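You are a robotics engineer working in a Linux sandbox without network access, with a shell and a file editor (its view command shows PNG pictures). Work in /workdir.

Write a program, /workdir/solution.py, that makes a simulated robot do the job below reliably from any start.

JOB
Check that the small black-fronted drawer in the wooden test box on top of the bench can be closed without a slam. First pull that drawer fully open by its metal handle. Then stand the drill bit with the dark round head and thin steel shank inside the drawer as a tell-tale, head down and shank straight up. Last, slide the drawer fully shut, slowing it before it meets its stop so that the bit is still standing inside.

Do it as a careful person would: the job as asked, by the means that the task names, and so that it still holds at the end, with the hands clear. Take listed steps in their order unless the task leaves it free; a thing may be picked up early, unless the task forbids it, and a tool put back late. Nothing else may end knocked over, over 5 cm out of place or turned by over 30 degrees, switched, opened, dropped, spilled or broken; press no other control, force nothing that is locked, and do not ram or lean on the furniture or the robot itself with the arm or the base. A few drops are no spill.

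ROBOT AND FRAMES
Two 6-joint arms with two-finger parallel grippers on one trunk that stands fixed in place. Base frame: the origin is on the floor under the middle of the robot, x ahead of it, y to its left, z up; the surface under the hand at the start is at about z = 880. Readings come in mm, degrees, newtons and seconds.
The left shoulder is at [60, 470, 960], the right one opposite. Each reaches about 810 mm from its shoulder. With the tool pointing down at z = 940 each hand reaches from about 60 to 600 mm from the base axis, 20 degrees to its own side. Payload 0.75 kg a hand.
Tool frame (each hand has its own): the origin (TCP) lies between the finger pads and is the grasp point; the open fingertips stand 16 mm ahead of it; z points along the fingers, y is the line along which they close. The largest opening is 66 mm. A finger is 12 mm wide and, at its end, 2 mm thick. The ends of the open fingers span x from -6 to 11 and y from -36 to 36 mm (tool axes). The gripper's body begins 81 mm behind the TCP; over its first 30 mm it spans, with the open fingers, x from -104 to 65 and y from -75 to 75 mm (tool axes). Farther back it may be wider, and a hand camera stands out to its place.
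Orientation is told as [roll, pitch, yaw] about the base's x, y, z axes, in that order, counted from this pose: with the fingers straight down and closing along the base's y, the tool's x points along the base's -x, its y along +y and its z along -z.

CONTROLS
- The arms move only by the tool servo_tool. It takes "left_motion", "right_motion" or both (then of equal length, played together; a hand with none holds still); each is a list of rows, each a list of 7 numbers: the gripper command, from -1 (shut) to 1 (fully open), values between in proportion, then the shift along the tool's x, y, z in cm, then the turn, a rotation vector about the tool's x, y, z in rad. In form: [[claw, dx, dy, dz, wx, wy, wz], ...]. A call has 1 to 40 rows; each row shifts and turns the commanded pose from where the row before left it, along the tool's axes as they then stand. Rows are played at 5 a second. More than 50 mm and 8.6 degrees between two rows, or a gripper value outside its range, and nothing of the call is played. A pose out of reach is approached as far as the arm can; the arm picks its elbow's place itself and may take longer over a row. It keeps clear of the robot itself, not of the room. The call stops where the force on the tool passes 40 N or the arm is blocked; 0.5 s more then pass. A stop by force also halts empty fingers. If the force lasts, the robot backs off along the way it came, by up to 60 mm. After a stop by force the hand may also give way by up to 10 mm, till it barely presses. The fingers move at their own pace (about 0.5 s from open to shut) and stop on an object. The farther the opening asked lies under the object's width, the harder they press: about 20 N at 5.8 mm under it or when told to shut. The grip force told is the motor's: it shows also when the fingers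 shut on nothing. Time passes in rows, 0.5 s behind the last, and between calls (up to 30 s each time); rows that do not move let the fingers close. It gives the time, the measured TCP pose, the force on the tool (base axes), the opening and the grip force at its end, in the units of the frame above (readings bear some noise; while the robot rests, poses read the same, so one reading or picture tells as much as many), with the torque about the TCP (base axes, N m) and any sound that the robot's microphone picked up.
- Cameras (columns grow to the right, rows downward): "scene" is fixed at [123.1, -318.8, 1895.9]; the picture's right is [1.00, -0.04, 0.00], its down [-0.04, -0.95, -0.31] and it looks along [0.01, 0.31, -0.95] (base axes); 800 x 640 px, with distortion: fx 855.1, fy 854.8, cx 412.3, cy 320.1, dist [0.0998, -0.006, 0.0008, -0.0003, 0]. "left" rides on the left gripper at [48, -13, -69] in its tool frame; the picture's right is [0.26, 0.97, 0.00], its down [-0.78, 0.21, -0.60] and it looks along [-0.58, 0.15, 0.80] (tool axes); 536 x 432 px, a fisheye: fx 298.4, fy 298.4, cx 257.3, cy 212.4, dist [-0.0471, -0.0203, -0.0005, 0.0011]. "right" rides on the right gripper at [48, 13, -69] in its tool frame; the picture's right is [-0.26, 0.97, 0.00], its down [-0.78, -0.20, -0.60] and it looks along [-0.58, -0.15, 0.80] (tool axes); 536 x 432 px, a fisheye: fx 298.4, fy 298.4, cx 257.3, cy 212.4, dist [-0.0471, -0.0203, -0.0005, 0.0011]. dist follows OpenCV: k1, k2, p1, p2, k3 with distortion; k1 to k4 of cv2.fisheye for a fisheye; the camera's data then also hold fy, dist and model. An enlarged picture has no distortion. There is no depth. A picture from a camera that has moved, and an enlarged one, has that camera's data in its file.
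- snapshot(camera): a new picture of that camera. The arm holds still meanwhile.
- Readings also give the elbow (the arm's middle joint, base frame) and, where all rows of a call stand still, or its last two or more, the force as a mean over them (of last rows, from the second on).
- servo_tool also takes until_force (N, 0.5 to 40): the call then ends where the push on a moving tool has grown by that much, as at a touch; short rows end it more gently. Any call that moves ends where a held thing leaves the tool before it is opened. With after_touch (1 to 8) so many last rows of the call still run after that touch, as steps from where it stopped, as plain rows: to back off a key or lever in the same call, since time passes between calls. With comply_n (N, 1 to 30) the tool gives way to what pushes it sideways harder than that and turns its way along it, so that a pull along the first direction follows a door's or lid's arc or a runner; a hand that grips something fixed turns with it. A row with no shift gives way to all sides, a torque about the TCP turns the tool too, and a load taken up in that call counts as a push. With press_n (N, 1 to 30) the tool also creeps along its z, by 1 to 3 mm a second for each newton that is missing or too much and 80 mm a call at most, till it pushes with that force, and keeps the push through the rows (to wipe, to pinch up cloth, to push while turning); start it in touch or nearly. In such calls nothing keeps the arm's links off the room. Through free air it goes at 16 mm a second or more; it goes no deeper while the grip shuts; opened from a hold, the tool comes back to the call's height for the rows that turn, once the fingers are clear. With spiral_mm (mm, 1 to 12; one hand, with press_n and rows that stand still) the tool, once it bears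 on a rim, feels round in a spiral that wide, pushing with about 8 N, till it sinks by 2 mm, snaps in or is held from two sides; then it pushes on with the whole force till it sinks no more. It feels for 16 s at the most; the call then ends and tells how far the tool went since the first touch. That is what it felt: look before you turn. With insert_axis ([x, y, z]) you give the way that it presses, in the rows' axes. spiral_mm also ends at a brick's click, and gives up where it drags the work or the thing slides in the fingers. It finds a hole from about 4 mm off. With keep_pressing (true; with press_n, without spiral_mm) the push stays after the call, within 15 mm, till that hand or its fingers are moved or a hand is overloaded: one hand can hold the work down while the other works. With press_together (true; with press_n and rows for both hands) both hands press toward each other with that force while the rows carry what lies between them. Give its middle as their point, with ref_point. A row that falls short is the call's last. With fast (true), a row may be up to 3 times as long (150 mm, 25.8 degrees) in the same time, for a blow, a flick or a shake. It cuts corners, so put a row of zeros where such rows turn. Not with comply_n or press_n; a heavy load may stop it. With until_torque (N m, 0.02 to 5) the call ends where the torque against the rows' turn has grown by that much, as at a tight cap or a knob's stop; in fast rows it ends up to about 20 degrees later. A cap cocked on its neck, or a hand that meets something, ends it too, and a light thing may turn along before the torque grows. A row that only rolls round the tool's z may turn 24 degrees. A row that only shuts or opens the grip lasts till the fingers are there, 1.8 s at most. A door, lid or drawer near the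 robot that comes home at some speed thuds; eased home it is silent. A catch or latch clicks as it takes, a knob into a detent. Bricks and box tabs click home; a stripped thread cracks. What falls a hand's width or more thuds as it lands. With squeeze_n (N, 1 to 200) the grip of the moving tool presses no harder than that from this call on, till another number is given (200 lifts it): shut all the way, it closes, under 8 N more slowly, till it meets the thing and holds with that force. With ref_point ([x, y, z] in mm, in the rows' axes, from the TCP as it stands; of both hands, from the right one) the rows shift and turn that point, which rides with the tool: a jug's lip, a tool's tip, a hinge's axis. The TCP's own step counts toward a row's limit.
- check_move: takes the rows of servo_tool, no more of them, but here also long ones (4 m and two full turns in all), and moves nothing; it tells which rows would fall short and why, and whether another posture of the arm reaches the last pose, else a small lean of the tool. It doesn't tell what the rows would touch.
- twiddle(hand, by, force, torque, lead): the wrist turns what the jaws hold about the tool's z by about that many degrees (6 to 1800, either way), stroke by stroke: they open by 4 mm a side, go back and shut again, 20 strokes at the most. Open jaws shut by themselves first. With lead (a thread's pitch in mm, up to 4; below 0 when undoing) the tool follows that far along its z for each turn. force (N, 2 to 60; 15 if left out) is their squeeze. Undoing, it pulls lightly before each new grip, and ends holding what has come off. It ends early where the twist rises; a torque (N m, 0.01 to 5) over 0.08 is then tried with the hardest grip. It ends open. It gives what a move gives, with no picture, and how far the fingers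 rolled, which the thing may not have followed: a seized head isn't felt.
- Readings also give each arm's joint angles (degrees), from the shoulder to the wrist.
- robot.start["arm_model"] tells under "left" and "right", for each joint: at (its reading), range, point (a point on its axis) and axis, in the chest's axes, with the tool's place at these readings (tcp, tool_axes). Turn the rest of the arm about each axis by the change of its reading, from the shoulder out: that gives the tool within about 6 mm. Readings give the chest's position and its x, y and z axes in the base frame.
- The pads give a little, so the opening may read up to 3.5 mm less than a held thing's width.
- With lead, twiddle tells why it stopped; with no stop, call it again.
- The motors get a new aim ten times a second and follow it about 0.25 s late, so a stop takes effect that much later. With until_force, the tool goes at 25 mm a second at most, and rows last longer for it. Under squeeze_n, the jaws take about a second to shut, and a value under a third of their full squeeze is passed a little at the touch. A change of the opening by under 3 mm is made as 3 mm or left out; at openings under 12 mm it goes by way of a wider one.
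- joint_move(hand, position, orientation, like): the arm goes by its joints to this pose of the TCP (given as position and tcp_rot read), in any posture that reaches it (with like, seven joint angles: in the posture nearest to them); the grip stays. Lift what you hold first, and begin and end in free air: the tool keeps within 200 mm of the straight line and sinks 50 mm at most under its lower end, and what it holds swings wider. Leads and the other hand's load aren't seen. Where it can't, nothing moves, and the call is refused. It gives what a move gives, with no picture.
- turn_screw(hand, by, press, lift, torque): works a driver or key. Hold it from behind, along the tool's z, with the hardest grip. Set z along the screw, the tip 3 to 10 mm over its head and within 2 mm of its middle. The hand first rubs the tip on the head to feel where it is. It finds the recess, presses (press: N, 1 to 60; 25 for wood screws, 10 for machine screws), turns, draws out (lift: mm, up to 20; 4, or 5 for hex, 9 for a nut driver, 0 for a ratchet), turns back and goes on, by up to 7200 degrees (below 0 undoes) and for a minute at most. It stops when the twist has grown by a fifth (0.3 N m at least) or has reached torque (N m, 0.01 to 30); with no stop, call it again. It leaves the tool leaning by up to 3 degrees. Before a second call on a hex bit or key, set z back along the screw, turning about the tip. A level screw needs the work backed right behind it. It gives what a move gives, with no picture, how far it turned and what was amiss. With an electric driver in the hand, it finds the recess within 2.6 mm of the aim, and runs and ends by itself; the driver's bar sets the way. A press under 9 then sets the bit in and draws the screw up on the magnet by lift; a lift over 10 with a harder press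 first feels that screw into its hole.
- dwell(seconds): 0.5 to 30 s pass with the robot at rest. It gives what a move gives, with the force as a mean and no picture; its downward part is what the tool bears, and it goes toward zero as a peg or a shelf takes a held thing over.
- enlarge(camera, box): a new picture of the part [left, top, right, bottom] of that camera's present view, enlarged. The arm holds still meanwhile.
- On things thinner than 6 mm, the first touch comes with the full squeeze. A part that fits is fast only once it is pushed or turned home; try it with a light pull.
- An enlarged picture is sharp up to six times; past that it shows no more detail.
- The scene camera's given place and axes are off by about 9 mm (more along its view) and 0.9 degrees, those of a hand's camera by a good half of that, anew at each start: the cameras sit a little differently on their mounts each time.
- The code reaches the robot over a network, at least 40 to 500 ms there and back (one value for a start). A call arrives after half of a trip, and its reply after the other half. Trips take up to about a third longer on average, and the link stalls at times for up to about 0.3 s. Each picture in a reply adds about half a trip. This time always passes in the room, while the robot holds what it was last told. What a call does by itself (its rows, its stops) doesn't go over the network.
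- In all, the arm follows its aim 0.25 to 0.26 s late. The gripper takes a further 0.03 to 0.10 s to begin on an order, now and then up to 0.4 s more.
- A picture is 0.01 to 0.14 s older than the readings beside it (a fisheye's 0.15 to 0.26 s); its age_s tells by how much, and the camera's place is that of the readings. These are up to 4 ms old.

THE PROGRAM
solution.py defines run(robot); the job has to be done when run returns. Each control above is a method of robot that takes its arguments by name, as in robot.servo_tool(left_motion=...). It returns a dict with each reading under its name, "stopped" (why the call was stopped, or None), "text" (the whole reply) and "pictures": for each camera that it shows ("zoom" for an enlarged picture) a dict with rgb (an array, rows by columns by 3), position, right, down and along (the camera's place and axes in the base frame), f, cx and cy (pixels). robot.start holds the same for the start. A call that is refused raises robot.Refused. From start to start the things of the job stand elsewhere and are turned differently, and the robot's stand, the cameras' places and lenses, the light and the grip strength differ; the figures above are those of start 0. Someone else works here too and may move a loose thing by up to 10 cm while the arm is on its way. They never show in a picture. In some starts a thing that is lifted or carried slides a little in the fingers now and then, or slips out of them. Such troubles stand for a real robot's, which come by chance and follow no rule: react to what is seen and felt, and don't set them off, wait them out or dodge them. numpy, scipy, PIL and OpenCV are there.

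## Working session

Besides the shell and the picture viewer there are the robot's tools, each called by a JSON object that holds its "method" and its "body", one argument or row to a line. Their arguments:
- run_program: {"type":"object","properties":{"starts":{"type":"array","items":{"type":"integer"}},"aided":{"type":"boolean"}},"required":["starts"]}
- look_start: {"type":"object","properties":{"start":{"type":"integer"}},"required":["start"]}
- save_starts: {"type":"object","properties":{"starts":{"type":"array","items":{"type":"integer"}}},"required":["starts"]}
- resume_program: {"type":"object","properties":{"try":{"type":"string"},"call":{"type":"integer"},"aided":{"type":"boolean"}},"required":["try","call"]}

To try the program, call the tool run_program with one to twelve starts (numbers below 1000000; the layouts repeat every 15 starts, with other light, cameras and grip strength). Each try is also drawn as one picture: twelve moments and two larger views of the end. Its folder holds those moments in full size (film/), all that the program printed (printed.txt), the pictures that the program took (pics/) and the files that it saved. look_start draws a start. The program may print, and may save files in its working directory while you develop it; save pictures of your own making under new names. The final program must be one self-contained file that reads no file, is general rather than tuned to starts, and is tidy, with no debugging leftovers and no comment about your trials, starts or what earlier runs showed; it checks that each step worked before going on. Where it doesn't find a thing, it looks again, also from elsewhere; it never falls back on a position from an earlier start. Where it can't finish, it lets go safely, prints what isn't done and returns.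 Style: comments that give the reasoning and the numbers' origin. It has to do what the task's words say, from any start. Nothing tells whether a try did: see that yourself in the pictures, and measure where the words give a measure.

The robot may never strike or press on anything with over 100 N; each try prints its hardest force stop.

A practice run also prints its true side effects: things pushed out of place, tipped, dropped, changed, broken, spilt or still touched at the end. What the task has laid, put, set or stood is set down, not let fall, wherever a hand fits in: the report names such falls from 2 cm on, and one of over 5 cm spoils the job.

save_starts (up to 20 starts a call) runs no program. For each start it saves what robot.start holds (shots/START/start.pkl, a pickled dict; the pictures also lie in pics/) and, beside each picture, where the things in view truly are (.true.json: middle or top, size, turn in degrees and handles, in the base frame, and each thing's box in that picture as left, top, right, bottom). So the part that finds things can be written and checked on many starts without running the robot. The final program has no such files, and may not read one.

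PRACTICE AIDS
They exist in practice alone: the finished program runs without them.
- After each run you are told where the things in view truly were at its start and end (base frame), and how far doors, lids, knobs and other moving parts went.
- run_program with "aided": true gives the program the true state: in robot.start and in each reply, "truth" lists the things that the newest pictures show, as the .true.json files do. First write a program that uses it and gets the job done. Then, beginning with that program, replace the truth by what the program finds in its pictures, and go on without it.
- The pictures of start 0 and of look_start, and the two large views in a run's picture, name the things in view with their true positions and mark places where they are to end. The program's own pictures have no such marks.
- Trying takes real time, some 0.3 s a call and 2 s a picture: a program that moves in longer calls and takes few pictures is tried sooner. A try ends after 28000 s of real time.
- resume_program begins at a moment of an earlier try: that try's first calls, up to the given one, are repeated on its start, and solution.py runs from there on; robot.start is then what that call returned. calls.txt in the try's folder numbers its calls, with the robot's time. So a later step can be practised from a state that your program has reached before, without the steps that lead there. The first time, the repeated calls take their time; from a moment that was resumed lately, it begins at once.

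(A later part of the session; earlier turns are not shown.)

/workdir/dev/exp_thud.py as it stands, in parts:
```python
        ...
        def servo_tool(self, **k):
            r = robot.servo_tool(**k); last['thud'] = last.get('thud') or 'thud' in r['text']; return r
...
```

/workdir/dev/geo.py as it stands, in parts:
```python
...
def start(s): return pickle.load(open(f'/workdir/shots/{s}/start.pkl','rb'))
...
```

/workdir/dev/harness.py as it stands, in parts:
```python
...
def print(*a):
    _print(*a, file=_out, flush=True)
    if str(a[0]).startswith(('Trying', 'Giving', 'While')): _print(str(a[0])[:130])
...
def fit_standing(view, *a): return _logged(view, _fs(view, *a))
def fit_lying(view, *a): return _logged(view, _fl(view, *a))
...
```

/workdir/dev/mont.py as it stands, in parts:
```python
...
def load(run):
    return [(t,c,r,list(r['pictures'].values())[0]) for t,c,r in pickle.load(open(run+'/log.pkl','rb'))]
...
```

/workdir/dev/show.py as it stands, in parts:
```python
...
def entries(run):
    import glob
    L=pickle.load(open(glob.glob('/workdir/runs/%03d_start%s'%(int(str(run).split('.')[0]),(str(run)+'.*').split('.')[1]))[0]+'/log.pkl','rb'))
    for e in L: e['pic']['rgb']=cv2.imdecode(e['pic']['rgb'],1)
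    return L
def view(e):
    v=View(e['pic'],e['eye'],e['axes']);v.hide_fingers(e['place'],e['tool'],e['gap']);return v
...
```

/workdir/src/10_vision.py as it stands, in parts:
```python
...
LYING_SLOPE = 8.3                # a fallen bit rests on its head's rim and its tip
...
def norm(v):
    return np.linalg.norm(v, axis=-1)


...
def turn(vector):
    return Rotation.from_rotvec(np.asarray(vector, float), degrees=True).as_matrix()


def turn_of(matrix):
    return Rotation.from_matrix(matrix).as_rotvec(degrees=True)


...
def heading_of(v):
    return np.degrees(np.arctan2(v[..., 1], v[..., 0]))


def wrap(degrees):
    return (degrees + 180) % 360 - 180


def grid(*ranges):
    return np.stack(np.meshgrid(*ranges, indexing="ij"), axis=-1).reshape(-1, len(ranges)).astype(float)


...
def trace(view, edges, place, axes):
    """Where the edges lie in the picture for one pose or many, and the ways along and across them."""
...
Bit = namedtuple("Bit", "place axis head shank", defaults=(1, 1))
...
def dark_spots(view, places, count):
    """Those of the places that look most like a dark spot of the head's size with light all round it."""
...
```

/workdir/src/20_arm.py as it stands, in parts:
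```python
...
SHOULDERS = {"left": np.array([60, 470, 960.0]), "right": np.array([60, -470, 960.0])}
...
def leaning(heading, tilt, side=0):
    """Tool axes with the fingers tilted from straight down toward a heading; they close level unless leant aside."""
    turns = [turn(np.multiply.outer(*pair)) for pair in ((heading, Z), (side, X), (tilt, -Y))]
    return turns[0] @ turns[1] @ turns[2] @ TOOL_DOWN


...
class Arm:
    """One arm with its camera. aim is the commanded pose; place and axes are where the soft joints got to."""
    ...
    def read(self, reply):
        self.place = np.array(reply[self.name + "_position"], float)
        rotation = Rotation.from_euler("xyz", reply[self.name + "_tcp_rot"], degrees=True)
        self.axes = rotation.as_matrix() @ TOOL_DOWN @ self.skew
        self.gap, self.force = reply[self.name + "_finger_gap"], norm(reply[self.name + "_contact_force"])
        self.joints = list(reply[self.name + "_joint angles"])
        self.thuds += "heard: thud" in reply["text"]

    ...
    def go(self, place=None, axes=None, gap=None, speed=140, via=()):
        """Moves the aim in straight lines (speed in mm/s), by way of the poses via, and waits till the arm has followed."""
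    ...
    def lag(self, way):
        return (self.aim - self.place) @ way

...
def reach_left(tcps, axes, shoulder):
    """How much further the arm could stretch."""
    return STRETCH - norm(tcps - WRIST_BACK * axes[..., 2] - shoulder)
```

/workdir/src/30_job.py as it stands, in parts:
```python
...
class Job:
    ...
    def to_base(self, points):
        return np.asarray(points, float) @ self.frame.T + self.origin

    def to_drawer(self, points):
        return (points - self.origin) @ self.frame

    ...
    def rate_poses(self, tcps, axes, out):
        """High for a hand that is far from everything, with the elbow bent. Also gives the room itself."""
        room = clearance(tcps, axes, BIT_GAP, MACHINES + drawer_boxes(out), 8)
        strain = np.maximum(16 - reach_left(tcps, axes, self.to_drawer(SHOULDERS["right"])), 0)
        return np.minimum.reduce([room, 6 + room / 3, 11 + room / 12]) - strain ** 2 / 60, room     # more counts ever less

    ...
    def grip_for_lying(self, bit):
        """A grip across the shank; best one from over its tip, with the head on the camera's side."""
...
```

{"method": "resume_program", "body": {
  "try": "035_start15",
  "call": 74,
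  "aided": true
}}

```text
start 15: the program ran to its end; ended at 181 s after 28 calls; force stops 0; side effects: cup bit tipped; cup bit is still touched; picture: runs/037_start15/film.png
truly, at the start (base frame, mm): test drawer middle [523.0, 110.0, 937.0], slid to 0.0 (shut 0.0, open 220.0); 26 mm cup bit middle [291.0, -266.0, 914.0], turned -130.0 degrees; runner tester switch middle [397.0, -90.0, 978.0], turned to -0.0 degrees (shut 0.0, open 90.0); runner tester zero button middle [403.0, -90.0, 920.0], slid to -0.0 (shut 0.0, open 5.0); branding press ram middle [469.0, -360.0, 1043.0], slid to -0.0 (shut 0.0, open 44.0); dowels drawer middle [444.0, 44.0, 716.0], slid to 0.0 (shut 0.0, open 336.0); blank plaque middle [289.0, -435.0, 889.0], turned -90.0 degrees
truly, at the end (base frame, mm): test drawer middle [303.0, 110.0, 937.0], slid to 220.0 (shut 0.0, open 220.0); 26 mm cup bit middle [277.0, -207.0, 965.0], turned -2.0 degrees; test drawer tray top [319.0, 110.0, 919.0], turned -90.0 degrees; runner tester switch middle [397.0, -90.0, 978.0], turned to -0.0 degrees (shut 0.0, open 90.0); blank plaque middle [289.0, -435.0, 889.0], turned -90.0 degrees; branding press ram middle [469.0, -360.0, 1043.0], slid to -0.0 (shut 0.0, open 44.0); dowels drawer middle [444.0, 44.0, 716.0], slid to 0.0 (shut 0.0, open 336.0); grooved carcass middle [370.0, 452.0, 927.0], turned 180.0 degrees
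truly, parts that move: test drawer slides from 0 (shut) to 220 (open) mm: 0 at the start, 0 to 220 on the way, 220 at the end; runner tester switch turns from 0 (shut) to 90 (open) degrees: -0 at the start, -0 to -0 on the way, -0 at the end; runner tester zero button slides from 0 (shut) to 5 (open) mm: -0 at the start, -0 to -0 on the way, -0 at the end; branding press ram slides from 0 (shut) to 44 (open) mm: -0 at the start, -0 to -0 on the way, -0 at the end; dowels drawer slides from 0 (shut) to 336 (open) mm: 0 at the start, 0 to 0 on the way, 0 at the end; latches drawer slides from 0 (shut) to 336 (open) mm: 0 at the start, 0 to 0 on the way, 0 at the end
start [ 277. -218.  896.] gap 8.9 ([278.0, -205.0, 890.0], 98)
up [ 275. -221.  911.] gap 8.9 ([275.0, -208.0, 904.0], 96)
sq 8 [ 275. -220.  912.] gap 9.2 ([275.0, -207.0, 905.0], 96)
sq 6 [ 275. -220.  913.] gap 9.2 ([276.0, -207.0, 906.0], 96)
sq 4 [ 276. -220.  914.] gap 9.6 ([277.0, -207.0, 907.0], 96)
sq 3 [ 276. -220.  914.] gap 9.6 ([277.0, -207.0, 907.0], 96)
sq 2.5 [ 276. -220.  914.] gap 9.6 ([277.0, -207.0, 907.0], 96)
sq 2 [ 276. -220.  915.] gap 9.6 ([277.0, -207.0, 908.0], 96)
sq 1.5 [ 276. -219.  915.] gap 9.6 ([277.0, -207.0, 908.0], 96)
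up [ 275. -220.  926.] gap 9.6 ([276.0, -208.0, 919.0], 95)
up [ 276. -220.  941.] gap 9.6 ([276.0, -208.0, 935.0], 95)
up [ 276. -220.  956.] gap 9.6 ([276.0, -208.0, 950.0], 95)
up [ 276. -220.  971.] gap 9.6 ([277.0, -208.0, 964.0], 95)
wait [ 276. -220.  972.] gap 9.6 ([277.0, -207.0, 965.0], 95)
```

```bash
cd /workdir && cat > dev/exp_pivot.py <<'EOF'

def run(robot):
    a = Arm.__new__(Arm); a.robot, a.name, a.skew, a.thuds = robot, 'right', np.eye(3), 0
    def hold(n=1, c=-1, **k):
        r = robot.servo_tool(right_motion=[[c, 0, 0, 0, 0, 0, 0]] * n, **k); a.read(r); a.f = r['right_grip_force']; return r
    def now(tag):
        r = robot.snapshot(camera='scene'); t = [t for t in r['truth'] if 'bit' in t['name']]
        print(tag, np.round(a.place), 'gap', a.gap, a.f, t and (t[0]['centre'], t[0]['tilt']))
    hold(); a.aim, a.aim_axes, a.asked_gap = a.place - 7 * Z, a.axes, 0
    a.go(a.aim + 45 * Z, speed=20); now('up')
    for n in (5, 10, 20):
        hold(n, squeeze_n=1); now('sq 1')
    for g in (9.5, 9.8, 10, 10.3):
        hold(10, g / 33 - 1); now('gap %s' % g)
EOF
cat src/10_vision.py src/20_arm.py dev/exp_pivot.py > solution.py
```

```text
(no output)
```

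{"method": "resume_program", "body": {
  "try": "035_start15",
  "call": 74,
  "aided": true
}}

```text
start 15: the program ran to its end; ended at 176 s after 17 calls; force stops 0; side effects: cup bit tipped; 26 mm cup bit was let fall 3 cm into its place; picture: runs/038_start15/film.png
truly, at the start (base frame, mm): test drawer middle [523.0, 110.0, 937.0], slid to 0.0 (shut 0.0, open 220.0); 26 mm cup bit middle [291.0, -266.0, 914.0], turned -130.0 degrees; runner tester switch middle [397.0, -90.0, 978.0], turned to -0.0 degrees (shut 0.0, open 90.0); runner tester zero button middle [403.0, -90.0, 920.0], slid to -0.0 (shut 0.0, open 5.0); branding press ram middle [469.0, -360.0, 1043.0], slid to -0.0 (shut 0.0, open 44.0); dowels drawer middle [444.0, 44.0, 716.0], slid to 0.0 (shut 0.0, open 336.0); blank plaque middle [289.0, -435.0, 889.0], turned -90.0 degrees
truly, at the end (base frame, mm): test drawer middle [303.0, 110.0, 937.0], slid to 220.0 (shut 0.0, open 220.0); 26 mm cup bit middle [270.0, -224.0, 890.0], turned 5.0 degrees; test drawer tray top [319.0, 110.0, 919.0], turned -90.0 degrees; runner tester switch middle [397.0, -90.0, 978.0], turned to -0.0 degrees (shut 0.0, open 90.0); blank plaque middle [289.0, -435.0, 889.0], turned -90.0 degrees; branding press ram middle [469.0, -360.0, 1043.0], slid to -0.0 (shut 0.0, open 44.0); dowels drawer middle [444.0, 44.0, 716.0], slid to 0.0 (shut 0.0, open 336.0); grooved carcass middle [370.0, 452.0, 927.0], turned 180.0 degrees; latches drawer middle [444.0, -550.0, 716.0], slid to 0.0 (shut 0.0, open 336.0)
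truly, parts that move: test drawer slides from 0 (shut) to 220 (open) mm: 0 at the start, 0 to 220 on the way, 220 at the end; runner tester switch turns from 0 (shut) to 90 (open) degrees: -0 at the start, -0 to -0 on the way, -0 at the end; runner tester zero button slides from 0 (shut) to 5 (open) mm: -0 at the start, -0 to -0 on the way, -0 at the end; branding press ram slides from 0 (shut) to 44 (open) mm: -0 at the start, -0 to -0 on the way, -0 at the end; dowels drawer slides from 0 (shut) to 336 (open) mm: 0 at the start, 0 to 0 on the way, 0 at the end; latches drawer slides from 0 (shut) to 336 (open) mm: 0 at the start, 0 to 0 on the way, 0 at the end
up [ 275. -220.  926.] gap 8.9 32.8 ([276.0, -208.0, 919.0], 96)
sq 1 [ 276. -220.  929.] gap 9.6 3.2 ([276.0, -207.0, 922.0], 96)
sq 1 [ 276. -219.  930.] gap 9.6 3.5 ([277.0, -207.0, 923.0], 96)
sq 1 [ 277. -219.  931.] gap 9.6 3.7 ([277.0, -206.0, 924.0], 96)
gap 9.5 [ 277. -219.  931.] gap 10.0 0.1 ([270.0, -224.0, 890.0], 98)
gap 9.8 [ 277. -219.  931.] gap 10.0 0.0 ([270.0, -224.0, 890.0], 98)
gap 10 [ 276. -219.  931.] gap 10.0 0.0 ([270.0, -224.0, 890.0], 98)
gap 10.3 [ 276. -219.  931.] gap 10.0 0.0 ([270.0, -224.0, 890.0], 98)
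```

```bash
cd /workdir && awk '/forced drop/{f=1} f' runs/035_start26/trace.txt | grep "plan\|Try\|Giv\|held\|^place" | cut -c1-130 | tail -n +9; echo; awk '/forced drop/{f=1} f' runs/035_start148/trace.txt | grep "plan\|Try\|Giv\|held\|^place" | cut -c1-130 | head -50; echo;  awk '/forced drop/{f=1} f' runs/035_start139/trace.txt | grep "plan\|Try\|Giv\|held\|^place" | cut -c1-130 | head -24
```

```text
held [ 34.3  -0.3 -24.8] 140.5 H46 foot [ -72.9 -263.1  -30.9] share 0.86 [315.0, -125.0, 910.0] 101
held [ 34.3  -0.1 -24.9] 140.6 H46 foot [ -90.7 -261.7   25.7] share 0.98 [295.0, -122.0, 967.0] 100
plan r15.1 [ -67.7 -251.2  -68. ] h55 t30 H36 room56.1 s0
plan r16.4 [ -82.9 -250.4  -68. ] h55 t30 H36 room71.2 s0
Trying again: the bit is not where it was seen.
Trying again: there is no room for the hand at the bit.
plan r14.8 [ -64.3 -254.1  -68. ] h55 t30 H36 room52.7 s0
plan r16.6 [ -84.7 -250.7  -68. ] h55 t30 H36 room72.9 s0
Trying again: the bit is not where it was seen.
plan r14.0 [ -54.2 -253.1  -68. ] h55 t30 H36 room42.7 s0
plan r5.6 [ -89.9 -257.7  -58.6] h56 t40 H46 room52.2 s0
plan r5.5 [ -91.3 -254.6  -55.9] h57 t40 H46 room51.2 s0
held [ 34.2  -0.7 -24.3] 140.6 H46 foot [ -94.6 -253.9  -52.7] share 0.78 [292.0, -116.0, 890.0] 98
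held [ 34.5   0.4 -24.7] 140.7 H47 foot [ -99.1 -261.3  -29.4] share 0.91 [289.0, -123.0, 911.0] 101
held [ 34.5   0.4 -24.6] 140.6 H46 foot [ -94.7 -262.4   21.8] share 1.00 [292.0, -124.0, 962.0] 100
plan r14.8 [ -64.2 -255.2  -68. ] h55 t30 H36 room52.7 s0
plan r16.5 [ -84.3 -251.2  -68. ] h55 t30 H36 room72.7 s0
Trying again: the bit is not where it was seen.
plan r14.8 [ -64.3 -254.9  -68. ] h55 t30 H36 room52.7 s0
plan r16.6 [ -84.7 -251.4  -68. ] h55 t30 H36 room73.1 s0
Trying again: the bit is not where it was seen.
plan r14.0 [ -54.  -253.8  -68. ] h60 t30 H36 room44.2 s0
plan r8.1 [ -92.2 -259.   -59.8] h55 t0 H46 room8.9 s0
plan r5.5 [ -86.7 -264.4  -53.6] h53 t35 H46 room48.1 s0
held [ 39.3  -1.3 -20.8] 135.3 H46 foot [ -89.7 -259.1  -53.9] share 0.68 [296.0, -121.0, 890.0] 98
held [ 39.2   0.2 -22.7] 137.4 H47 foot [ -95.2 -264.1  -28.6] share 0.95 [293.0, -126.0, 911.0] 101
held [ 39.1   0.2 -22.8] 137.5 H47 foot [ -96.1 -262.5   22. ] share 0.97 [291.0, -123.0, 962.0] 100
plan r14.9 [ -64.7 -251.6  -68. ] h55 t30 H36 room53.1 s0
plan r7.8 [ -97.7 -256.1  -58.2] h49 t0 H46 room8.6 s0
plan r6.2 [ -95.  -262.4  -55.9] h48 t35 H46 room55.9 s0
Giving up: the bit is not where it was seen. Not done: the bit does not stand in the drawer; the drawer is not shut on the bit.

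Trying again: forced drop.
plan r14.3 [ -69. -155.  -68.] h35 t26 H36 room43.7 s0
plan r2.5 [ -75.3 -165.2  -53.4] h53 t0 H46 room20.7 s-20
plan r13.4 [ -57.5 -165.9  -68. ] h40 t26 H36 room31.1 s0
Trying again: the bit is not where it was seen.
plan r14.1 [ -67.2 -151.5  -68. ] h35 t26 H36 room41.9 s0
plan r14.5 [ -71.5 -155.   -68. ] h35 t26 H36 room46.2 s0
Trying again: the bit is not where it was seen.
plan r13.9 [ -64.3 -154.4  -68. ] h35 t26 H36 room38.9 s0
plan r14.3 [ -68.7 -158.9  -68. ] h35 t26 H36 room43.3 s0
Trying again: the bit is not where it was seen.
plan r14.0 [ -65.3 -155.   -68. ] h35 t26 H36 room39.9 s0
plan r14.3 [ -68.5 -158.2  -68. ] h35 t26 H36 room43.2 s0
Trying again: the bit is not where it was seen.
plan r14.0 [ -65.1 -154.9  -68. ] h35 t26 H36 room39.7 s0
plan r14.2 [ -68.3 -158.3  -68. ] h35 t26 H36 room42.9 s0
Trying again: the bit is not where it was seen.
plan r14.3 [ -68.6 -156.2  -68. ] h35 t26 H36 room43.2 s0
plan r14.3 [ -68.7 -158.8  -68. ] h35 t26 H36 room43.4 s0
Trying again: the bit is not where it was seen.
plan r14.3 [ -68.7 -155.8  -68. ] h35 t26 H36 room43.4 s0
plan r14.2 [ -68.3 -158.4  -68. ] h35 t26 H36 room42.9 s0
Trying again: the bit is not where it was seen.
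plan r14.2 [ -68.5 -154.2  -68. ] h35 t26 H36 room43.1 s0
plan r14.3 [ -68.8 -158.1  -68. ] h35 t26 H36 room43.4 s0
Trying again: the bit is not where it was seen.
plan r3.5 [ -72.8 -158.4  -59. ] h35 t40 H46 room27.4 s0
plan r4.2 [ -80.1 -164.4  -51.2] h31 t40 H46 room35.6 s0
Trying again: stopped in row 4 (right hand): the force on the tool passed its limit at 40 N (the readings are from after the stop)
plan r14.1 [ -66.5 -154.9  -68. ] h35 t26 H36 room41.1 s0
plan r14.0 [ -66. -157.  -68.] h35 t26 H36 room40.6 s0
Trying again: the bit is not where it was seen.
plan r14.1 [ -66.3 -154.1  -68. ] h35 t26 H36 room40.9 s0
plan r14.0 [ -65.2 -155.4  -68. ] h35 t26 H36 room39.8 s0
Trying again: the bit is not in the fingers.
plan r13.8 [ -63.2 -153.   -68. ] h35 t26 H36 room37.8 s0
plan r14.0 [ -65.7 -157.5  -68. ] h35 t26 H36 room40.3 s0
Trying again: the bit is not where it was seen.
plan r14.1 [ -66.2 -154.1  -68. ] h35 t26 H36 room40.8 s0
plan r14.0 [ -65.7 -157.3  -68. ] h35 t26 H36 room40.3 s0
Trying again: the bit is not where it was seen.
plan r14.1 [ -66.2 -154.4  -68. ] h35 t26 H36 room40.9 s0
plan r14.1 [ -66.1 -157.2  -68. ] h35 t26 H36 room40.7 s0
Trying again: the bit is not where it was seen.
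plan r14.0 [ -66.  -154.2  -68. ] h35 t26 H36 room40.6 s0
plan r14.0 [ -65.8 -157.   -68. ] h35 t26 H36 room40.5 s0
Trying again: the bit is not where it was seen.
plan r3.4 [ -71.1 -157.   -62.4] h35 t40 H46 room25.8 s0
plan r3.8 [ -76.3 -164.   -51.5] h35 t40 H46 room30.9 s0
held [ 33.9  -0.5 -22. ] 139.0 H46 foot [ -79.9 -164.3  -51.4] share 0.81 [413.0, -82.0, 890.0] 98

Trying again: forced drop.
plan r7.4 [   5. -116.  -68.] h-5 t36 H44 room11.8 s0
Trying again: the bit is not where it was seen.
plan r9.8 [  -2.  -118.3  -68. ] h0 t40 H44 room20.2 s0
Trying again: the bit is not where it was seen.
plan r9.6 [  -1.4 -117.5  -68. ] h0 t40 H44 room19.5 s0
plan r-20.5 [ -13.4 -126.7  -50.4] h51 t40 H46 room-6.8 s-20
plan r-6.3 [ -26.1 -126.5  -49.1] h54 t40 H46 room7.4 s-20
Trying again: stopped in row 5 (right hand): the force on the tool passed its limit at 40 N (the readings are from after the stop)
plan r7.8 [  -3.4 -114.3  -68. ] h25 t26 H36 room8.4 s0
plan r-14.3 [ -18.6 -126.3  -56.5] h53 t40 H46 room-0.5 s-20
plan r-4.3 [ -28.7 -123.4  -50.7] h59 t35 H46 room9.6 s-20
held [ 38.9   1.7 -16.4] 134.8 H46 foot [ -27.5 -130.2  -49.5] share 0.81 [459.0, -43.0, 890.0] 98
held [ 39.8   1.  -14.8] 132.3 H46 foot [ -28.4 -134.3  -36.1] share 0.84 [456.0, -46.0, 903.0] 100
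held [ 43.6   0.5 -10.8] 124.0 H46 foot [ -95.  -260.7    6.4] share 0.95 [388.0, -167.0, 953.0] 92
plan r8.1 [ -76.9 -258.7  -43. ] h66 t0 H46 room22.2 s-20
plan r8.8 [ -81.8 -260.2  -35. ] h66 t0 H46 room30.9 s-20
held [ 40.9  -0.5 -12.9] 100.7 H46 foot [ -91.1 -257.2  -30.3] share 0.75 [386.0, -166.0, 900.0] 117
held [ 41.    0.1 -13.9] 102.1 H46 foot [ -95.5 -261.4   -8.6] share 0.83 [382.0, -171.0, 919.0] 120
held [ 41.    0.1 -13.9] 102.0 H46 foot [ -88.  -264.6   43.8] share 0.88 [386.0, -169.0, 975.0] 119
place r8.8 [ -81.8 -260.2  -35. ] h20 t95 H46 room30.9 s-20 [ -85 -190  -68]
held [ 41.7   0.4 -13.2] 100.8 H47 foot [ -81.4 -192.   -27.6] share 0.88 [401.0, -137.0, 952.0] 21
held [ 42.1   0.6 -13.9] 101.7 H47 foot [ -83.1 -193.4  -55.7] share 0.73 [400.0, -138.0, 925.0] 21
held [ 42.1   0.6 -13.9] 101.7 H47 foot [ -81.9 -190.5  -64. ] share 0.50 [400.0, -136.0, 917.0] 21
```

```bash
cd /workdir && sed -n 1,30p dev/show.py; cat dev/plan2.py | head -50
```

```text
import sys; sys.path.insert(0,'/workdir/dev')
from geo import *
exec(open('/workdir/src/10_vision.py').read())
def entries(run):
    import glob
    L=pickle.load(open(glob.glob('/workdir/runs/%03d_start%s'%(int(str(run).split('.')[0]),(str(run)+'.*').split('.')[1]))[0]+'/log.pkl','rb'))
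    for e in L: e['pic']['rgb']=cv2.imdecode(e['pic']['rgb'],1)
    return L
def view(e):
    v=View(e['pic'],e['eye'],e['axes']);v.hide_fingers(e['place'],e['tool'],e['gap']);return v
def draw_e(e,s=1.5,crop=None,fits=None):
    v=view(e);img=cv2.resize(bright(e['pic']['rgb'],.7),None,fx=s,fy=s,interpolation=cv2.INTER_CUBIC)
    for k,p,a,E,h,vis in (fits or e['fits']):
        u=v.pixel(E[:,:3]@a.T+p)
        for q,hh,vv in zip((u+.5)*s-.5,h,vis): cv2.circle(img,tuple(np.round(q).astype(int).tolist()),1,(0,255,0) if hh else (255,0,0) if vv else (0,0,255),-1)
    if crop: img=img[int(crop[1]*s):int(crop[3]*s),int(crop[0]*s):int(crop[2]*s)]
    return img
if __name__=='__main__':
    cols=int(sys.argv[1]);s=float(sys.argv[2]);crop=None;ims=[];lab=[]
    for a in sys.argv[3:]:
        if a[0]=='c': crop=[int(x) for x in a[1:].split(',')];continue
        run,ns=a.split(':');L={e['n']:e for e in entries(run)}
        for n in ns.split(','): ims.append(draw_e(L[int(n)],s,crop));lab.append(run+':'+n)
    mont(ims,cols,'/workdir/view/a.png',1,lab)
import sys,time; sys.path.insert(0,'/workdir/dev')
from geo import *
import glob
for f in sorted(glob.glob('/workdir/src/*.py')): exec(open(f).read())
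np.set_printoptions(suppress=True,precision=1,linewidth=200)
def job(H):
    j=Job.__new__(Job);j.origin=j.shut=H;j.frame=np.eye(3);j.handle=H-220*X;j.failed_spots=[];return j
if sys.argv[1]=='bench':
  for H in ([368,160,948],[468,160,948],[468,60,948],[368,60,948]):
    j=job(np.array(H,float));o=[]
    for rel in range(-90,91,30):
        h=rel+j.outward(FREE_SPOT);ax=turn(h*Z)@turn(LYING_SLOPE*Y)@X
        g=j.grip_for_lying(Bit(j.to_base([-70,-220,-68+5+6])-39*ax,ax));o.append('%d: t%d s%d r%d%s'%(rel,g.tilt,g.side,g.room,'F' if abs(wrap(g.heading-h))>90 else ''))
    print(H,' | '.join(o))
else:
  for H in ([368,160,948],[468,160,948],[468,60,948]):
    j=job(np.array(H,float));print(H)
    for y in (-60,-30,0,30,60):
      o=[]
      for x in (-135,-95,-55,-15):
        r=[]
        for h in range(0,360,45):
          ax=turn(h*Z)@turn(LYING_SLOPE*Y)@X
          g=j.grip_for_lying(Bit(j.to_base([x,y,-29+11])-28*ax,ax));r.append('%3d'%g.room+('*' if reach_left(*j.bit_pose(Bit(j.to_base([x,y,-29+11])-28*ax,ax),g,0),SHOULDERS['right'])<-15 else ' '))
        o.append(''.join(r))
      print('%4d'%y,'|'.join(o))
```

```bash
cd /workdir && cat > dev/kind.py <<'EOF'
import sys,re,glob,pickle; sys.path.insert(0,'/workdir/dev')
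from show import *
from multiprocessing import Pool
def one(d):
    run,st=re.search(r'(\d+)_start(\d+)',d).groups(); out=[]; seen=set()
    try: L=entries(run+'.'+st)
    except Exception: return out
    for e in L:
        w=e['who'].split('<')
        if not (w[0]=='find_bit' or e['who']=='see_bit<inspect'): continue
        t=[t for t in e['truth'] or [] if 'bit' in t['name']]
        if not t: continue
        t=t[0]; key=(tuple(np.round(e['eye']/25)),tuple(t['centre']))
        if key in seen: continue
        seen.add(key); v=view(e); c=np.array(t['centre'],float); c[2]=887 if c[2]<925 else 926
        near=np.arange(-54,55,3); spots=dark_spots(v,c+grid(near,near,[0]),2)
        if not spots: continue
        S=max((fit_standing(v,s,Z) for s in spots),key=likeness); B=max((fit_lying(v,s,np.arange(0,360,30)) for s in spots),key=likeness)
        sight=c-e['eye']
        out.append((run,st,e['n'],w[0],t['tilt']>45,S.head,S.shank,B.head,B.shank,np.degrees(np.arctan2(-sight[2],norm(sight[:2]))),norm(sight),wrap(heading_of(B.axis)-heading_of(sight))))
    return out
if __name__=='__main__':
    ds=sorted(sum((glob.glob('/workdir/runs/%s*'%a) for a in sys.argv[1:]),[]))
    with Pool(2) as p: R=sum(p.map(one,ds,1),[])
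    pickle.dump(R,open('/workdir/dev/kind.pkl','wb')); print(len(R))
EOF
time OMP_NUM_THREADS=1 timeout 570 python3 dev/kind.py 035 021 029 024 022
python3 - <<'EOF'
import pickle,numpy as np
R=pickle.load(open('/workdir/dev/kind.pkl','rb'))
for who in ('find_bit','see_bit'):
  for ly in (False,True):
    r=np.array([x[5:] for x in R if x[3]==who and x[4]==ly]); r=r[np.maximum(r[:,0],r[:,2])>.7]
    m=r[:,2]+.4*r[:,3]-r[:,0]-.4*r[:,1]
    print(who,ly,len(r),np.round(np.percentile(m,[0,5,25,50,75,95,100]),2))
    o=np.argsort(m if ly else -m)[:7]
    for i in o: print('    %.2f'%m[i],np.round(r[i],2).tolist())
EOF
```

```text
318
find_bit False 60 [-0.1  -0.08 -0.06 -0.04 -0.01  0.02  0.09]
    0.09 [0.98, 0.48, 0.98, 0.7, 53.43, 306.08, -3.83]
    0.09 [1.0, 0.15, 1.0, 0.38, 43.81, 359.72, 23.22]
    0.06 [1.0, 0.74, 1.0, 0.9, 57.38, 308.27, 1.14]
    0.02 [1.0, 0.9, 1.0, 0.95, 33.78, 459.59, 2.06]
    0.01 [0.83, 0.83, 0.82, 0.86, 46.79, 339.21, 2.32]
    0.01 [1.0, 0.92, 1.0, 0.93, 55.85, 299.92, -0.25]
    0.00 [1.0, 0.86, 1.0, 0.87, 51.32, 320.11, 3.07]
find_bit True 139 [-0.1   0.04  0.14  0.21  0.28  0.39  0.68]
    -0.10 [0.97, 0.8, 0.97, 0.57, 50.37, 312.26, 16.09]
    -0.05 [0.9, 0.41, 0.65, 0.9, 34.29, 442.44, -27.44]
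    -0.04 [0.9, 0.45, 0.7, 0.86, 34.69, 445.62, -22.73]
    0.02 [1.0, 0.8, 1.0, 0.84, 51.78, 353.56, 16.49]
    0.02 [1.0, 0.6, 1.0, 0.66, 45.53, 336.11, 5.84]
    0.03 [1.0, 0.55, 1.0, 0.64, 46.62, 286.65, -4.91]
    0.04 [1.0, 0.71, 1.0, 0.8, 55.33, 307.61, 21.89]
see_bit False 37 [-0.39 -0.37 -0.15 -0.08 -0.03  0.09  0.19]
    0.19 [1.0, 0.31, 1.0, 0.77, 50.68, 188.7, 3.88]
    0.12 [1.0, 0.59, 1.0, 0.89, 42.85, 223.79, 2.41]
    0.08 [1.0, 0.62, 1.0, 0.81, 43.16, 215.74, 2.96]
    0.08 [1.0, 0.58, 1.0, 0.78, 45.8, 213.31, 4.1]
    0.06 [1.0, 0.69, 1.0, 0.83, 49.46, 210.28, 1.54]
    0.02 [1.0, 0.67, 1.0, 0.72, 49.93, 198.05, 4.09]
    0.01 [1.0, 0.8, 1.0, 0.82, 50.48, 199.02, 3.9]
see_bit True 76 [0.03 0.11 0.18 0.27 0.35 0.51 0.58]
    0.03 [1.0, 0.48, 1.0, 0.57, 37.67, 214.74, 3.59]
    0.06 [0.97, 0.52, 1.0, 0.59, 46.21, 244.85, 6.51]
    0.10 [0.91, 0.57, 1.0, 0.59, 48.35, 233.07, -5.04]
    0.10 [0.97, 0.49, 1.0, 0.68, 46.24, 241.88, 6.34]
    0.11 [0.91, 0.52, 1.0, 0.56, 48.49, 228.49, -5.06]
    0.11 [0.97, 0.48, 1.0, 0.67, 47.17, 233.46, -3.19]
    0.11 [0.91, 0.59, 1.0, 0.63, 47.99, 230.3, -5.81]
real	3m20.710s
user	5m5.696s
sys	0m2.694s
```

```bash
cd /workdir && cat > dev/plan3.py <<'EOF'
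import sys,time; sys.path.insert(0,'/workdir/dev')
from geo import *
import glob
for f in sorted(glob.glob('/workdir/src/*.py')): exec(open(f).read())
np.set_printoptions(suppress=True,precision=1,linewidth=200)
def job(H):
    j=Job.__new__(Job);j.origin=j.shut=H;j.frame=np.eye(3);j.handle=H-220*X;j.failed_spots=[];return j
for mid in ([-80,-190],[-80,-205],[-80,-220]):
  for h in (-75,-60,-45,-30,-15):
    ax=turn(h*Z)@turn(LYING_SLOPE*Y)@X; head=np.array([*mid,-57.])-28*ax; o=[]
    for H in ([368,160,948],[468,160,948],[468,60,948],[368,60,948]):
        j=job(np.array(H,float))
        g=j.grip_for_lying(Bit(j.to_base(head),ax)); r=[]
        for flip in (0,180):
            t,s=grid([0,20,40],[-20,0,20]).T; A=leaning(h+flip+0*t,t,s); tcp=head+39*ax-A@BIT_PINCH
            r.append('%3d/%3d'%(j.rate_poses(tcp,A,220)[1].min(),reach_left(tcp+55*Z,A,j.to_drawer(SHOULDERS['right'])).min()))
        o.append('t%3d s%3d r%3d%s lay %s'%(g.tilt,g.side,g.room,'F' if abs(wrap(g.heading-h))>90 else ' ',' '.join(r)))
    print(mid,h,'|'.join(o))
EOF
python3 dev/plan3.py; python3 - <<'EOF'
import json,glob
o=[]
for s in range(15):
    T={}
    for f in glob.glob('/workdir/shots/%d/pics/*.true.json'%s):
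        d=json.load(open(f)); d=d if isinstance(d,list) else d.get('things',d)
        for t in d: T[t['name']]=t
    H=T['test drawer']['handles'][0]; p=T.get('blank plaque'); b=T.get('26 mm cup bit')
    print(s,H[:2],b and [b['centre'][i]-H[i] for i in (0,1)],p and ([p['centre'][i]-H[i] for i in (0,1)],p.get('size')))
EOF
```

```text
[-80, -190] -75 t 10 s-10 r 18F lay -11/-55 -10/ 13|t 10 s-10 r 18F lay -11/-100 -10/-45|t 10 s-10 r 18F lay -11/-19 -10/ 22|t 10 s-10 r 18F lay -11/ 32 -10/ 88
[-80, -190] -60 t 15 s-20 r 21F lay -11/-43 -20/  1|t  0 s 20 r 32  lay -11/-84 -20/-55|t  0 s 20 r 32  lay -11/ -1 -20/ 14|t  0 s 20 r 32  lay -11/ 46 -20/ 78
[-80, -190] -45 t  0 s 10 r 16  lay -27/-25 -30/ -6|t  0 s 10 r 16  lay -27/-65 -30/-61|t  0 s 10 r 16  lay -27/ 10 -30/ 10|t  0 s 10 r 16  lay -27/ 65 -30/ 71
[-80, -190] -30 t  0 s 20 r 13  lay -31/-11 -52/-11|t  0 s 20 r 13  lay -31/-63 -52/-68|t  0 s 20 r 13  lay -31/  9 -52/ -7|t  0 s 20 r 13  lay -31/ 68 -52/ 66
[-80, -190] -15 t  0 s-10 r 19F lay -24/-13 -39/-26|t  0 s-10 r 19F lay -24/-62 -39/-93|t  0 s-10 r 19F lay -24/ 12 -39/-30|t  0 s-10 r 19F lay -24/ 69 -39/ 44
[-80, -205] -75 t 10 s-10 r 21F lay  -9/-41  -9/ 25|t 10 s-10 r 21F lay  -9/-88  -9/-34|t 10 s-10 r 21F lay  -9/ -7  -9/ 31|t 10 s-10 r 21F lay  -9/ 45  -9/ 99
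[-80, -205] -60 t 10 s-20 r 24F lay -10/-29 -20/ 13|t-15 s 20 r 25  lay -10/-71 -20/-44|t-15 s 20 r 25  lay -10/ 10 -20/ 23|t-15 s 20 r 25  lay -10/ 59 -20/ 89
[-80, -205] -45 t  0 s 10 r 16  lay -27/-11 -27/  5|t  0 s 10 r 16  lay -27/-53 -27/-50|t  0 s 10 r 16  lay -27/ 20 -27/ 20|t  0 s 10 r 16  lay -27/ 78 -27/ 83
[-80, -205] -30 t  0 s 20 r 16  lay -31/  0 -52/  0|t  0 s 20 r 16  lay -31/-52 -52/-58|t  0 s 20 r 16  lay -31/ 19 -52/  0|t  0 s 20 r 16  lay -31/ 80 -52/ 77
[-80, -205] -15 t  0 s  0 r 17F lay -25/  0 -43/-15|t  0 s-10 r 29F lay -25/-51 -43/-83|t  0 s  0 r 17F lay -25/ 22 -43/-21|t  0 s  0 r 17F lay -25/ 80 -43/ 54
[-80, -220] -75 t 10 s-10 r 27F lay  -9/-28  -9/ 36|t 10 s-10 r 27F lay  -9/-75  -9/-23|t 10 s-10 r 27F lay  -9/  3  -9/ 40|t 10 s-10 r 27F lay  -9/ 57  -9/109
[-80, -220] -60 t  5 s-10 r 17F lay -10/-16 -17/ 25|t-15 s 20 r 33  lay -10/-59 -17/-33|t-15 s 20 r 33  lay -10/ 22 -17/ 33|t-15 s 20 r 33  lay -10/ 72 -17/ 99
[-80, -220] -45 t  0 s 10 r 16  lay -17/  2 -27/ 17|t  0 s 10 r 16  lay -17/-40 -27/-39|t  0 s 10 r 16  lay -17/ 29 -27/ 29|t  0 s 10 r 16  lay -17/ 90 -27/ 94
[-80, -220] -30 t  0 s 20 r 27  lay -31/ 13 -39/ 13|t  0 s 20 r 27  lay -31/-41 -39/-47|t  0 s 20 r 27  lay -31/ 29 -39/  8|t  0 s 20 r 27  lay -31/ 91 -39/ 87
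[-80, -220] -15 t  0 s  0 r 28F lay -25/ 12 -52/ -4|t  0 s-10 r 37F lay -25/-39 -52/-73|t  0 s  0 r 28F lay -25/ 33 -52/-13|t  0 s  0 r 28F lay -25/ 92 -52/ 63
0 [368.0, 110.0] [-77.0, -376.0] ([-79.0, -545.0], [100.0, 70.0, 18.0])
1 [368.0, 160.0] [-107.0, -488.0] ([-79.0, -602.0], [100.0, 70.0, 18.0])
2 [468.0, 160.0] [13.0, -165.0] ([-79.0, -369.0], [100.0, 70.0, 18.0])
3 [418.0, 160.0] [-89.0, -236.0] ([-79.0, -324.0], [100.0, 70.0, 18.0])
4 [468.0, 60.0] [-77.0, -178.0] ([-79.0, -279.0], [100.0, 70.0, 18.0])
5 [418.0, 110.0] [-33.0, -184.0] ([-79.0, -404.0], [100.0, 70.0, 18.0])
6 [368.0, 160.0] [-9.0, -357.0] None
7 [368.0, 160.0] [-101.0, -291.0] ([-79.0, -368.0], [100.0, 70.0, 18.0])
8 [368.0, 160.0] [33.0, -343.0] ([-79.0, -486.0], [100.0, 70.0, 18.0])
9 [368.0, 160.0] [-43.0, -485.0] ([-79.0, -583.0], [100.0, 70.0, 18.0])
10 [368.0, 110.0] [-7.0, -259.0] ([-79.0, -516.0], [100.0, 70.0, 18.0])
11 [368.0, 110.0] [-89.0, -396.0] ([-79.0, -621.0], [100.0, 70.0, 18.0])
12 [368.0, 160.0] [-60.0, -416.0] ([-79.0, -567.0], [100.0, 70.0, 18.0])
13 [468.0, 60.0] [-103.0, -149.0] ([-79.0, -341.0], [100.0, 70.0, 18.0])
14 [368.0, 110.0] [-111.0, -530.0] ([-79.0, -635.0], [100.0, 70.0, 18.0])
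```

```bash
cd /workdir && for s in 148 139; do grep -B4 -A1 "!!.*force" runs/035_start$s/trace.txt | cut -c1-140 | head -24; echo; done
```

```text
177   bit err[-3.9  5.9  3.3] ax[48.5 29.9 -6.5] head 0.94 shank 0.42 ([415.0, -85.0, 890.0], 98)
177   bit err[-51.9 -18.2  -1.1] ax[-51.5 -20.  -15.1] head 0.88 shank 0.35 ([415.0, -85.0, 890.0], 98)
177   bit err[-4.1  5.7  3.4] ax[48.5 29.7 -6.6] head 0.94 shank 0.42 ([415.0, -85.0, 890.0], 98)
plan r4.2 [ -80.1 -164.4  -51.2] h31 t40 H46 room35.6 s0
   !! 178 stopped in row 4 (right hand): the force on the tool passed its limit at 40 N (the readings are from after the stop); the commande
178 R lower_to<pick_bit        t524 p[ 374.2 -104.2  899.4] lag[0. 0. 0.] r0.0 F[ 7 12 -1] g31.9 f1
--
plan r4.9 [ -83.4 -233.2  -51.2] h35 t40 H46 room43.3 s0
799 R lower_to<pick_bit        t1612 p[ 394.1 -158.5  914.6] lag[-14.1  -6.3  13.8] r1.0 F[-8 -8  3] g31.5 f0
800   bit err[-1.6  5.3  2.6] ax[45.8 33.5 -7.7] head 0.94 shank 0.67 ([406.0, -152.0, 890.0], 98)
800   bit err[-1.7  5.3  2.6] ax[45.8 33.5 -7.7] head 0.94 shank 0.62 ([406.0, -152.0, 890.0], 98)
   !! 801 stopped in row 5 (right hand): the force on the tool passed its limit at 40 N (the readings are from after the stop); the commande
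801 R lower_to<pick_bit        t1615 p[ 411.  -145.4  901.4] lag[0. 0. 0.] r0.0 F[ 0 -1  1] g31.5 f0
--
1334 R lower_to<pick_bit        t2674 p[ 383.4 -163.4  915.4] lag[-8.4 -1.3 13.1] r0.9 F[ -7 -10   5] g31.5 f0
1335   bit err[-1.5  4.7  3.2] ax[45.  34.6 -7.7] head 0.81 shank 0.60 ([401.0, -152.0, 890.0], 98)
1335   bit err[-2.1  5.4  3.6] ax[44.  36.  -7.2] head 0.81 shank 0.52 ([401.0, -152.0, 890.0], 98)
1335   bit err[-2.2  5.2  3.3] ax[44.1 35.8 -7.9] head 0.81 shank 0.46 ([401.0, -152.0, 890.0], 98)
   !! 1336 stopped in row 5 (right hand): the force on the tool passed its limit at 40 N (the readings are from after the stop); the command
1336 R lower_to<pick_bit        t2676 p[ 396.7 -151.2  901.3] lag[0. 0. 0.] r0.0 F[ 3  1 -1] g31.5 f0

 63 R inspect<pick_bit         t173 p[401.1 -77.9 911.3] lag[ 4.   6.2 54.2] r17.3 F[ 8 18  0] g65.5 f0
 64   bit err[ 0.3 10.4  1.3] ax[32.8 46.3 -8. ] head 0.73 shank 0.71 ([458.0, -41.0, 890.0], 98)
 64   bit err[ 0.2 10.3  1.4] ax[32.9 46.3 -8. ] head 0.73 shank 0.72 ([458.0, -41.0, 890.0], 98)
plan r-6.3 [ -26.1 -126.5  -49.1] h54 t40 H46 room7.4 s-20
   !! 65 stopped in row 5 (right hand): the force on the tool passed its limit at 40 N (the readings are from after the stop); the commanded
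 65 R lower_to<pick_bit        t177 p[409.2 -73.8 905.4] lag[0. 0. 0.] r0.0 F[ 0 -1  0] g31.6 f0
```

```bash
cd /workdir && grep -n "^ 6[0-5] R" runs/035_start139/trace.txt | cut -c1-150; grep -n "^17[5-8] R\|^79[5-9] R\|^80[01] R" runs/035_start148/trace.txt | cut -c1-150; ls runs/035_start139 runs/035_start139/film; python3 - <<'EOF'
import pickle
d=pickle.load(open('/workdir/shots/0/start.pkl','rb'))
print([ (j['range']) for j in d['arm_model']['right']['joints']] if 'joints' in d['arm_model']['right'] else d['arm_model']['right'])
EOF
```

```text
81: 61 R inspect<pick_bit         t168 p[383.5 -52.9 947.1] lag[-4.6  3.5 47.6] r17.3 F[ -5 -12   0] g65.5 f0
84: 63 R inspect<pick_bit         t173 p[401.1 -77.9 911.3] lag[ 4.   6.2 54.2] r17.3 F[ 8 18  0] g65.5 f0
89: 65 R lower_to<pick_bit        t177 p[409.2 -73.8 905.4] lag[0. 0. 0.] r0.0 F[ 0 -1  0] g31.6 f0
276:176 R inspect<pick_bit         t520 p[ 358.9 -118.7  924.7] lag[-1.5  5.4 40.6] r1.7 F[-3 -4  5] g65.7 f0
283:178 R lower_to<pick_bit        t524 p[ 374.2 -104.2  899.4] lag[0. 0. 0.] r0.0 F[ 7 12 -1] g31.9 f1
1127:795 R watch_bench<find_bit     t1600 p[ 330.4 -210.7 1075.9] lag[-18.6  -2.1  12.7] r1.0 F[ -7 -10  -8] g65.7 f0
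1132:797 R inspect<pick_bit         t1608 p[ 366.8 -176.3  955. ] lag[-15.3  -9.7   6.7] r1.2 F[0 2 7] g65.7 f0
1138:799 R lower_to<pick_bit        t1612 p[ 394.1 -158.5  914.6] lag[-14.1  -6.3  13.8] r1.0 F[-8 -8  3] g31.5 f0
1142:801 R lower_to<pick_bit        t1615 p[ 411.  -145.4  901.4] lag[0. 0. 0.] r0.0 F[ 0 -1  1] g31.5 f0
runs/035_start139:
calls.txt
film
film.png
log.pkl
pics
printed.txt
solution.py
trace.txt

runs/035_start139/film:
00_0s.png
01_33s.png
02_49s.png
03_89s.png
04_127s.png
05_155s.png
06_205s.png
07_243s.png
08_311s.png
09_390s.png
10_461s.png
11_543s.png
{'at': [59.78, 10.06, 0.0, 70.22, -0.07, 100.31, 59.71], 'range': [[-175.0, 175.0], [-104.0, 70.0], [0.0, 0.0], [2.0, 178.0], [-175.0, 175.0], [-105.0, 126.0], [-175.0, 175.0]], 'point': [[60.0, -470.0, -48.1], [60.0, -470.0, 0.0], [60.0, -470.0, 0.0], [115.9, -374.0, 285.0], [215.1, -203.7, 318.8], [264.7, -118.5, 335.6], [264.3, -119.5, 230.9]], 'axis': [[0.0, 0.0, 1.0], [-0.8641, 0.5033, 0.0], [0.0, 0.0, 0.0], [-0.8641, 0.5033, 0.0], [0.4961, 0.8517, 0.1689], [-0.864, 0.5035, -0.0012], [-0.0041, -0.0095, -0.9999]], 'slides': [False, False, False, False, False, False, False], 'tcp': [264.0, -120.4, 135.9], 'tool_axes': [[-1.0, -0.0002, 0.0033], [-0.0003, 1.0, -0.0095], [-0.0033, -0.0095, -0.9999]]}
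```

```bash
cd /workdir && cat > dev/lags.py <<'EOF'
import sys,re,glob,numpy as np
for d in sorted(sum((glob.glob('runs/%s*'%a) for a in sys.argv[1:]),[])):
    try: L=[l for l in open(d+'/trace.txt') if ' lag[' in l]
    except: continue
    for h in 'LR':
        M=[l for l in L if l.split()[1]==h]
        for i,l in enumerate(M):
            m=re.search(r'lag\[(.*?)\] r(\S+)',l); g=np.array(m[1].split(),float)
            if (np.linalg.norm(g[:2])>14 or abs(g[2])>22 or float(m[2])>4) and 'feel' not in l:
                print(d[5:]); print(''.join(x[:125]+'\n' for x in M[max(i-2,0):i+2]).replace('\n\n','\n'),end=''); break
EOF
python3 dev/lags.py 035 029 024 023 022 021; python3 - <<'EOF'
import pickle
L=pickle.load(open('/workdir/runs/035_start148/log.pkl','rb'))
print(L[0].keys())
EOF
```

```text
023_start105
110 L let_handle_go<move_drawer t184 p[374.5 105.4 957.8] lag[ 0.3 -4.9 12.5] r2.2 F[-6 10 -2] g44.5 f0
111 L withdraw<let_handle_go   t185 p[374.7 105.1 958.1] lag[ 0.1 -4.6 12.2] r2.1 F[-6 10 -2] g44.5 f0
112 L withdraw<let_handle_go   t188 p[ 322.6  100.6 1012.5] lag[-2.4 -0.1 22.9] r3.4 F[ 1  2 -9] g44.5 f0
035_start139
 20 R pick_bit<take_bit        t39 p[ 389.9 -110.   919.6] lag[ 3.6  2.9 -1.5] r0.5 F[-10  -8   0] g8.6 f33
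 22 R pick_bit<take_bit        t42 p[ 390.8 -110.2  942.2] lag[ 2.7  3.1 15.9] r1.9 F[ -1  -1 -10] g8.6 f33
 24 R _carry2<carry_beside     t44 p[ 395.  -111.7  959.9] lag[ 3.3 -5.8 14.9] r18.0 F[12 12 -4] g8.6 f33
 25 R _carry2<carry_beside     t45 p[ 396.4 -111.9  962.1] lag[ 1.9 -5.6 12.7] r17.5 F[10 12 -5] g29.6 f0
035_start148
 27 R withdraw<raise_right_hand t47 p[ 382.8 -104.9  991.7] lag[ 0.2  0.2 -5.7] r1.0 F[-20 -21  -9] g0.0 f26
 28 R withdraw<raise_right_hand t48 p[ 390.6  -95.9 1016.4] lag[-1.1 -0.6  3. ] r2.4 F[-21 -23 -16] g0.0 f26
 29 R raise_right_hand<after_trouble_with_bit t49 p[ 389.7  -97.1 1009.8] lag[-0.2  0.6 53.8] r1.1 F[11 13  0] g0.0 f25
 30 R take_bit<hold_bit_aside  t50 p[ 388.7  -98.3 1006.9] lag[ 0.8  1.8 56.7] r0.4 F[14 17  2] g0.0 f26
dict_keys(['n', 'hand', 'who', 'pic', 'eye', 'axes', 'place', 'tool', 'gap', 'truth', 'fits', 'share'])
```

```bash
cd /workdir && cat > dev/exp_reach.py <<'EOF'

def run(robot):
    a = Arm(robot, 'right'); last = {}
    class R:
        def servo_tool(self, **k):
            r = robot.servo_tool(**k); last['r'] = r; return r
    a.robot = R()
    def rep(tag):
        r = last['r']; print(tag, np.round(a.aim - a.place), round(norm(turn_of(a.aim_axes @ a.axes.T))), [l[:300] for l in r['text'].split('\n') if not l.startswith(('left_', 'right_', 'chest', 'time'))])
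    a.go([264, -220, 1096]); rep('free')
    a.go([264, -220, 1300]); rep('high')
    a.go([264, -220, 1100]); rep('back')
    a.aim = a.place
    a.go([300, -170, 1080], leaning(50, -45)); rep('lean')
    a.go([264, -220, 1100], leaning(0, 0)); rep('back')
    a.aim, a.aim_axes = a.place, a.axes
    a.go([264, 60, 1100]); rep('other hand')
    a.go([264, -220, 1100]); rep('back')
EOF
cat src/10_vision.py src/20_arm.py dev/exp_reach.py > solution.py
```

```text
(no output)
```

{"method": "resume_program", "body": {
  "try": "035_start15",
  "call": 0,
  "aided": true
}}

```text
refused: call: 1 to 258 in that try
```

{"method": "run_program", "body": {
  "starts": [15],
  "aided": true
}}

```text
start 15: the program crashed; ended at 16 s after 6 calls; force stops 1, the hardest at 40 N; side effects: none; picture: runs/039_start15/film.png
truly, at the start (base frame, mm): test drawer middle [523.0, 110.0, 937.0], slid to 0.0 (shut 0.0, open 220.0); 26 mm cup bit middle [291.0, -266.0, 914.0], turned -130.0 degrees; runner tester switch middle [397.0, -90.0, 978.0], turned to -0.0 degrees (shut 0.0, open 90.0); runner tester zero button middle [403.0, -90.0, 920.0], slid to -0.0 (shut 0.0, open 5.0); branding press ram middle [469.0, -360.0, 1043.0], slid to -0.0 (shut 0.0, open 44.0); dowels drawer middle [444.0, 44.0, 716.0], slid to 0.0 (shut 0.0, open 336.0); blank plaque middle [289.0, -435.0, 889.0], turned -90.0 degrees
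truly, at the end (base frame, mm): test drawer middle [523.0, 110.0, 937.0], slid to 0.0 (shut 0.0, open 220.0); 26 mm cup bit middle [291.0, -266.0, 914.0], turned -130.0 degrees; runner tester switch middle [397.0, -90.0, 978.0], turned to -0.0 degrees (shut 0.0, open 90.0); runner tester zero button middle [403.0, -90.0, 920.0], slid to -0.0 (shut 0.0, open 5.0); dowels drawer middle [444.0, 44.0, 716.0], slid to 0.0 (shut 0.0, open 336.0); branding press ram middle [469.0, -360.0, 1043.0], slid to -0.0 (shut 0.0, open 44.0)
truly, parts that move: test drawer slides from 0 (shut) to 220 (open) mm: 0 at the start, 0 to 0 on the way, 0 at the end; runner tester switch turns from 0 (shut) to 90 (open) degrees: -0 at the start, -0 to -0 on the way, -0 at the end; runner tester zero button slides from 0 (shut) to 5 (open) mm: -0 at the start, -0 to -0 on the way, -0 at the end; branding press ram slides from 0 (shut) to 44 (open) mm: -0 at the start, -0 to -0 on the way, -0 at the end; dowels drawer slides from 0 (shut) to 336 (open) mm: 0 at the start, 0 to 0 on the way, 0 at the end; die heater switch turns from 0 (shut) to 90 (open) degrees: -0 at the start, -0 to -0 on the way, -0 at the end
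free [-2. -4.  4.] 0 ["right joints allow a turn about the tool's z of: [120.0, -220.0]"]
high [ 3.  3. 69.] 1 ['right hand out of reach, approached as far as the arm can: row 6 (row 6: joint 5 at its end (1 is at the shoulder); short by 20.0 mm and 0.0 degrees)', "right joints allow a turn about the tool's z of: [120.0, -220.0]"]
back [-1. -2. 72.] 0 ["right joints allow a turn about the tool's z of: [120.0, -220.0]"]
lean [11. 18. 13.] 20 ['right hand out of reach, approached as far as the arm can: row 9 (row 9: joint 5 at its end (1 is at the shoulder); short by 8.0 mm and 6.0 degrees)', "right joints allow a turn about the tool's z of: [160.0, -190.0]"]
back [24.  6. 32.] 19 ["right joints allow a turn about the tool's z of: [100.0, -240.0]"]
Traceback (most recent call last):
  File "solution.py", line 616, in run
    a.go([264, 60, 1100]); rep('other hand')
    ~~~~^^^^^^^^^^^^^^^^^
  File "solution.py", line 496, in go
    raise Stopped(reply["stopped"])
<run_path>.Stopped: stopped in row 11 (right hand): the force on the tool passed its limit at 40 N (the readings are from after the stop) (hand on the other arm); the commanded pose is now the measured one
```

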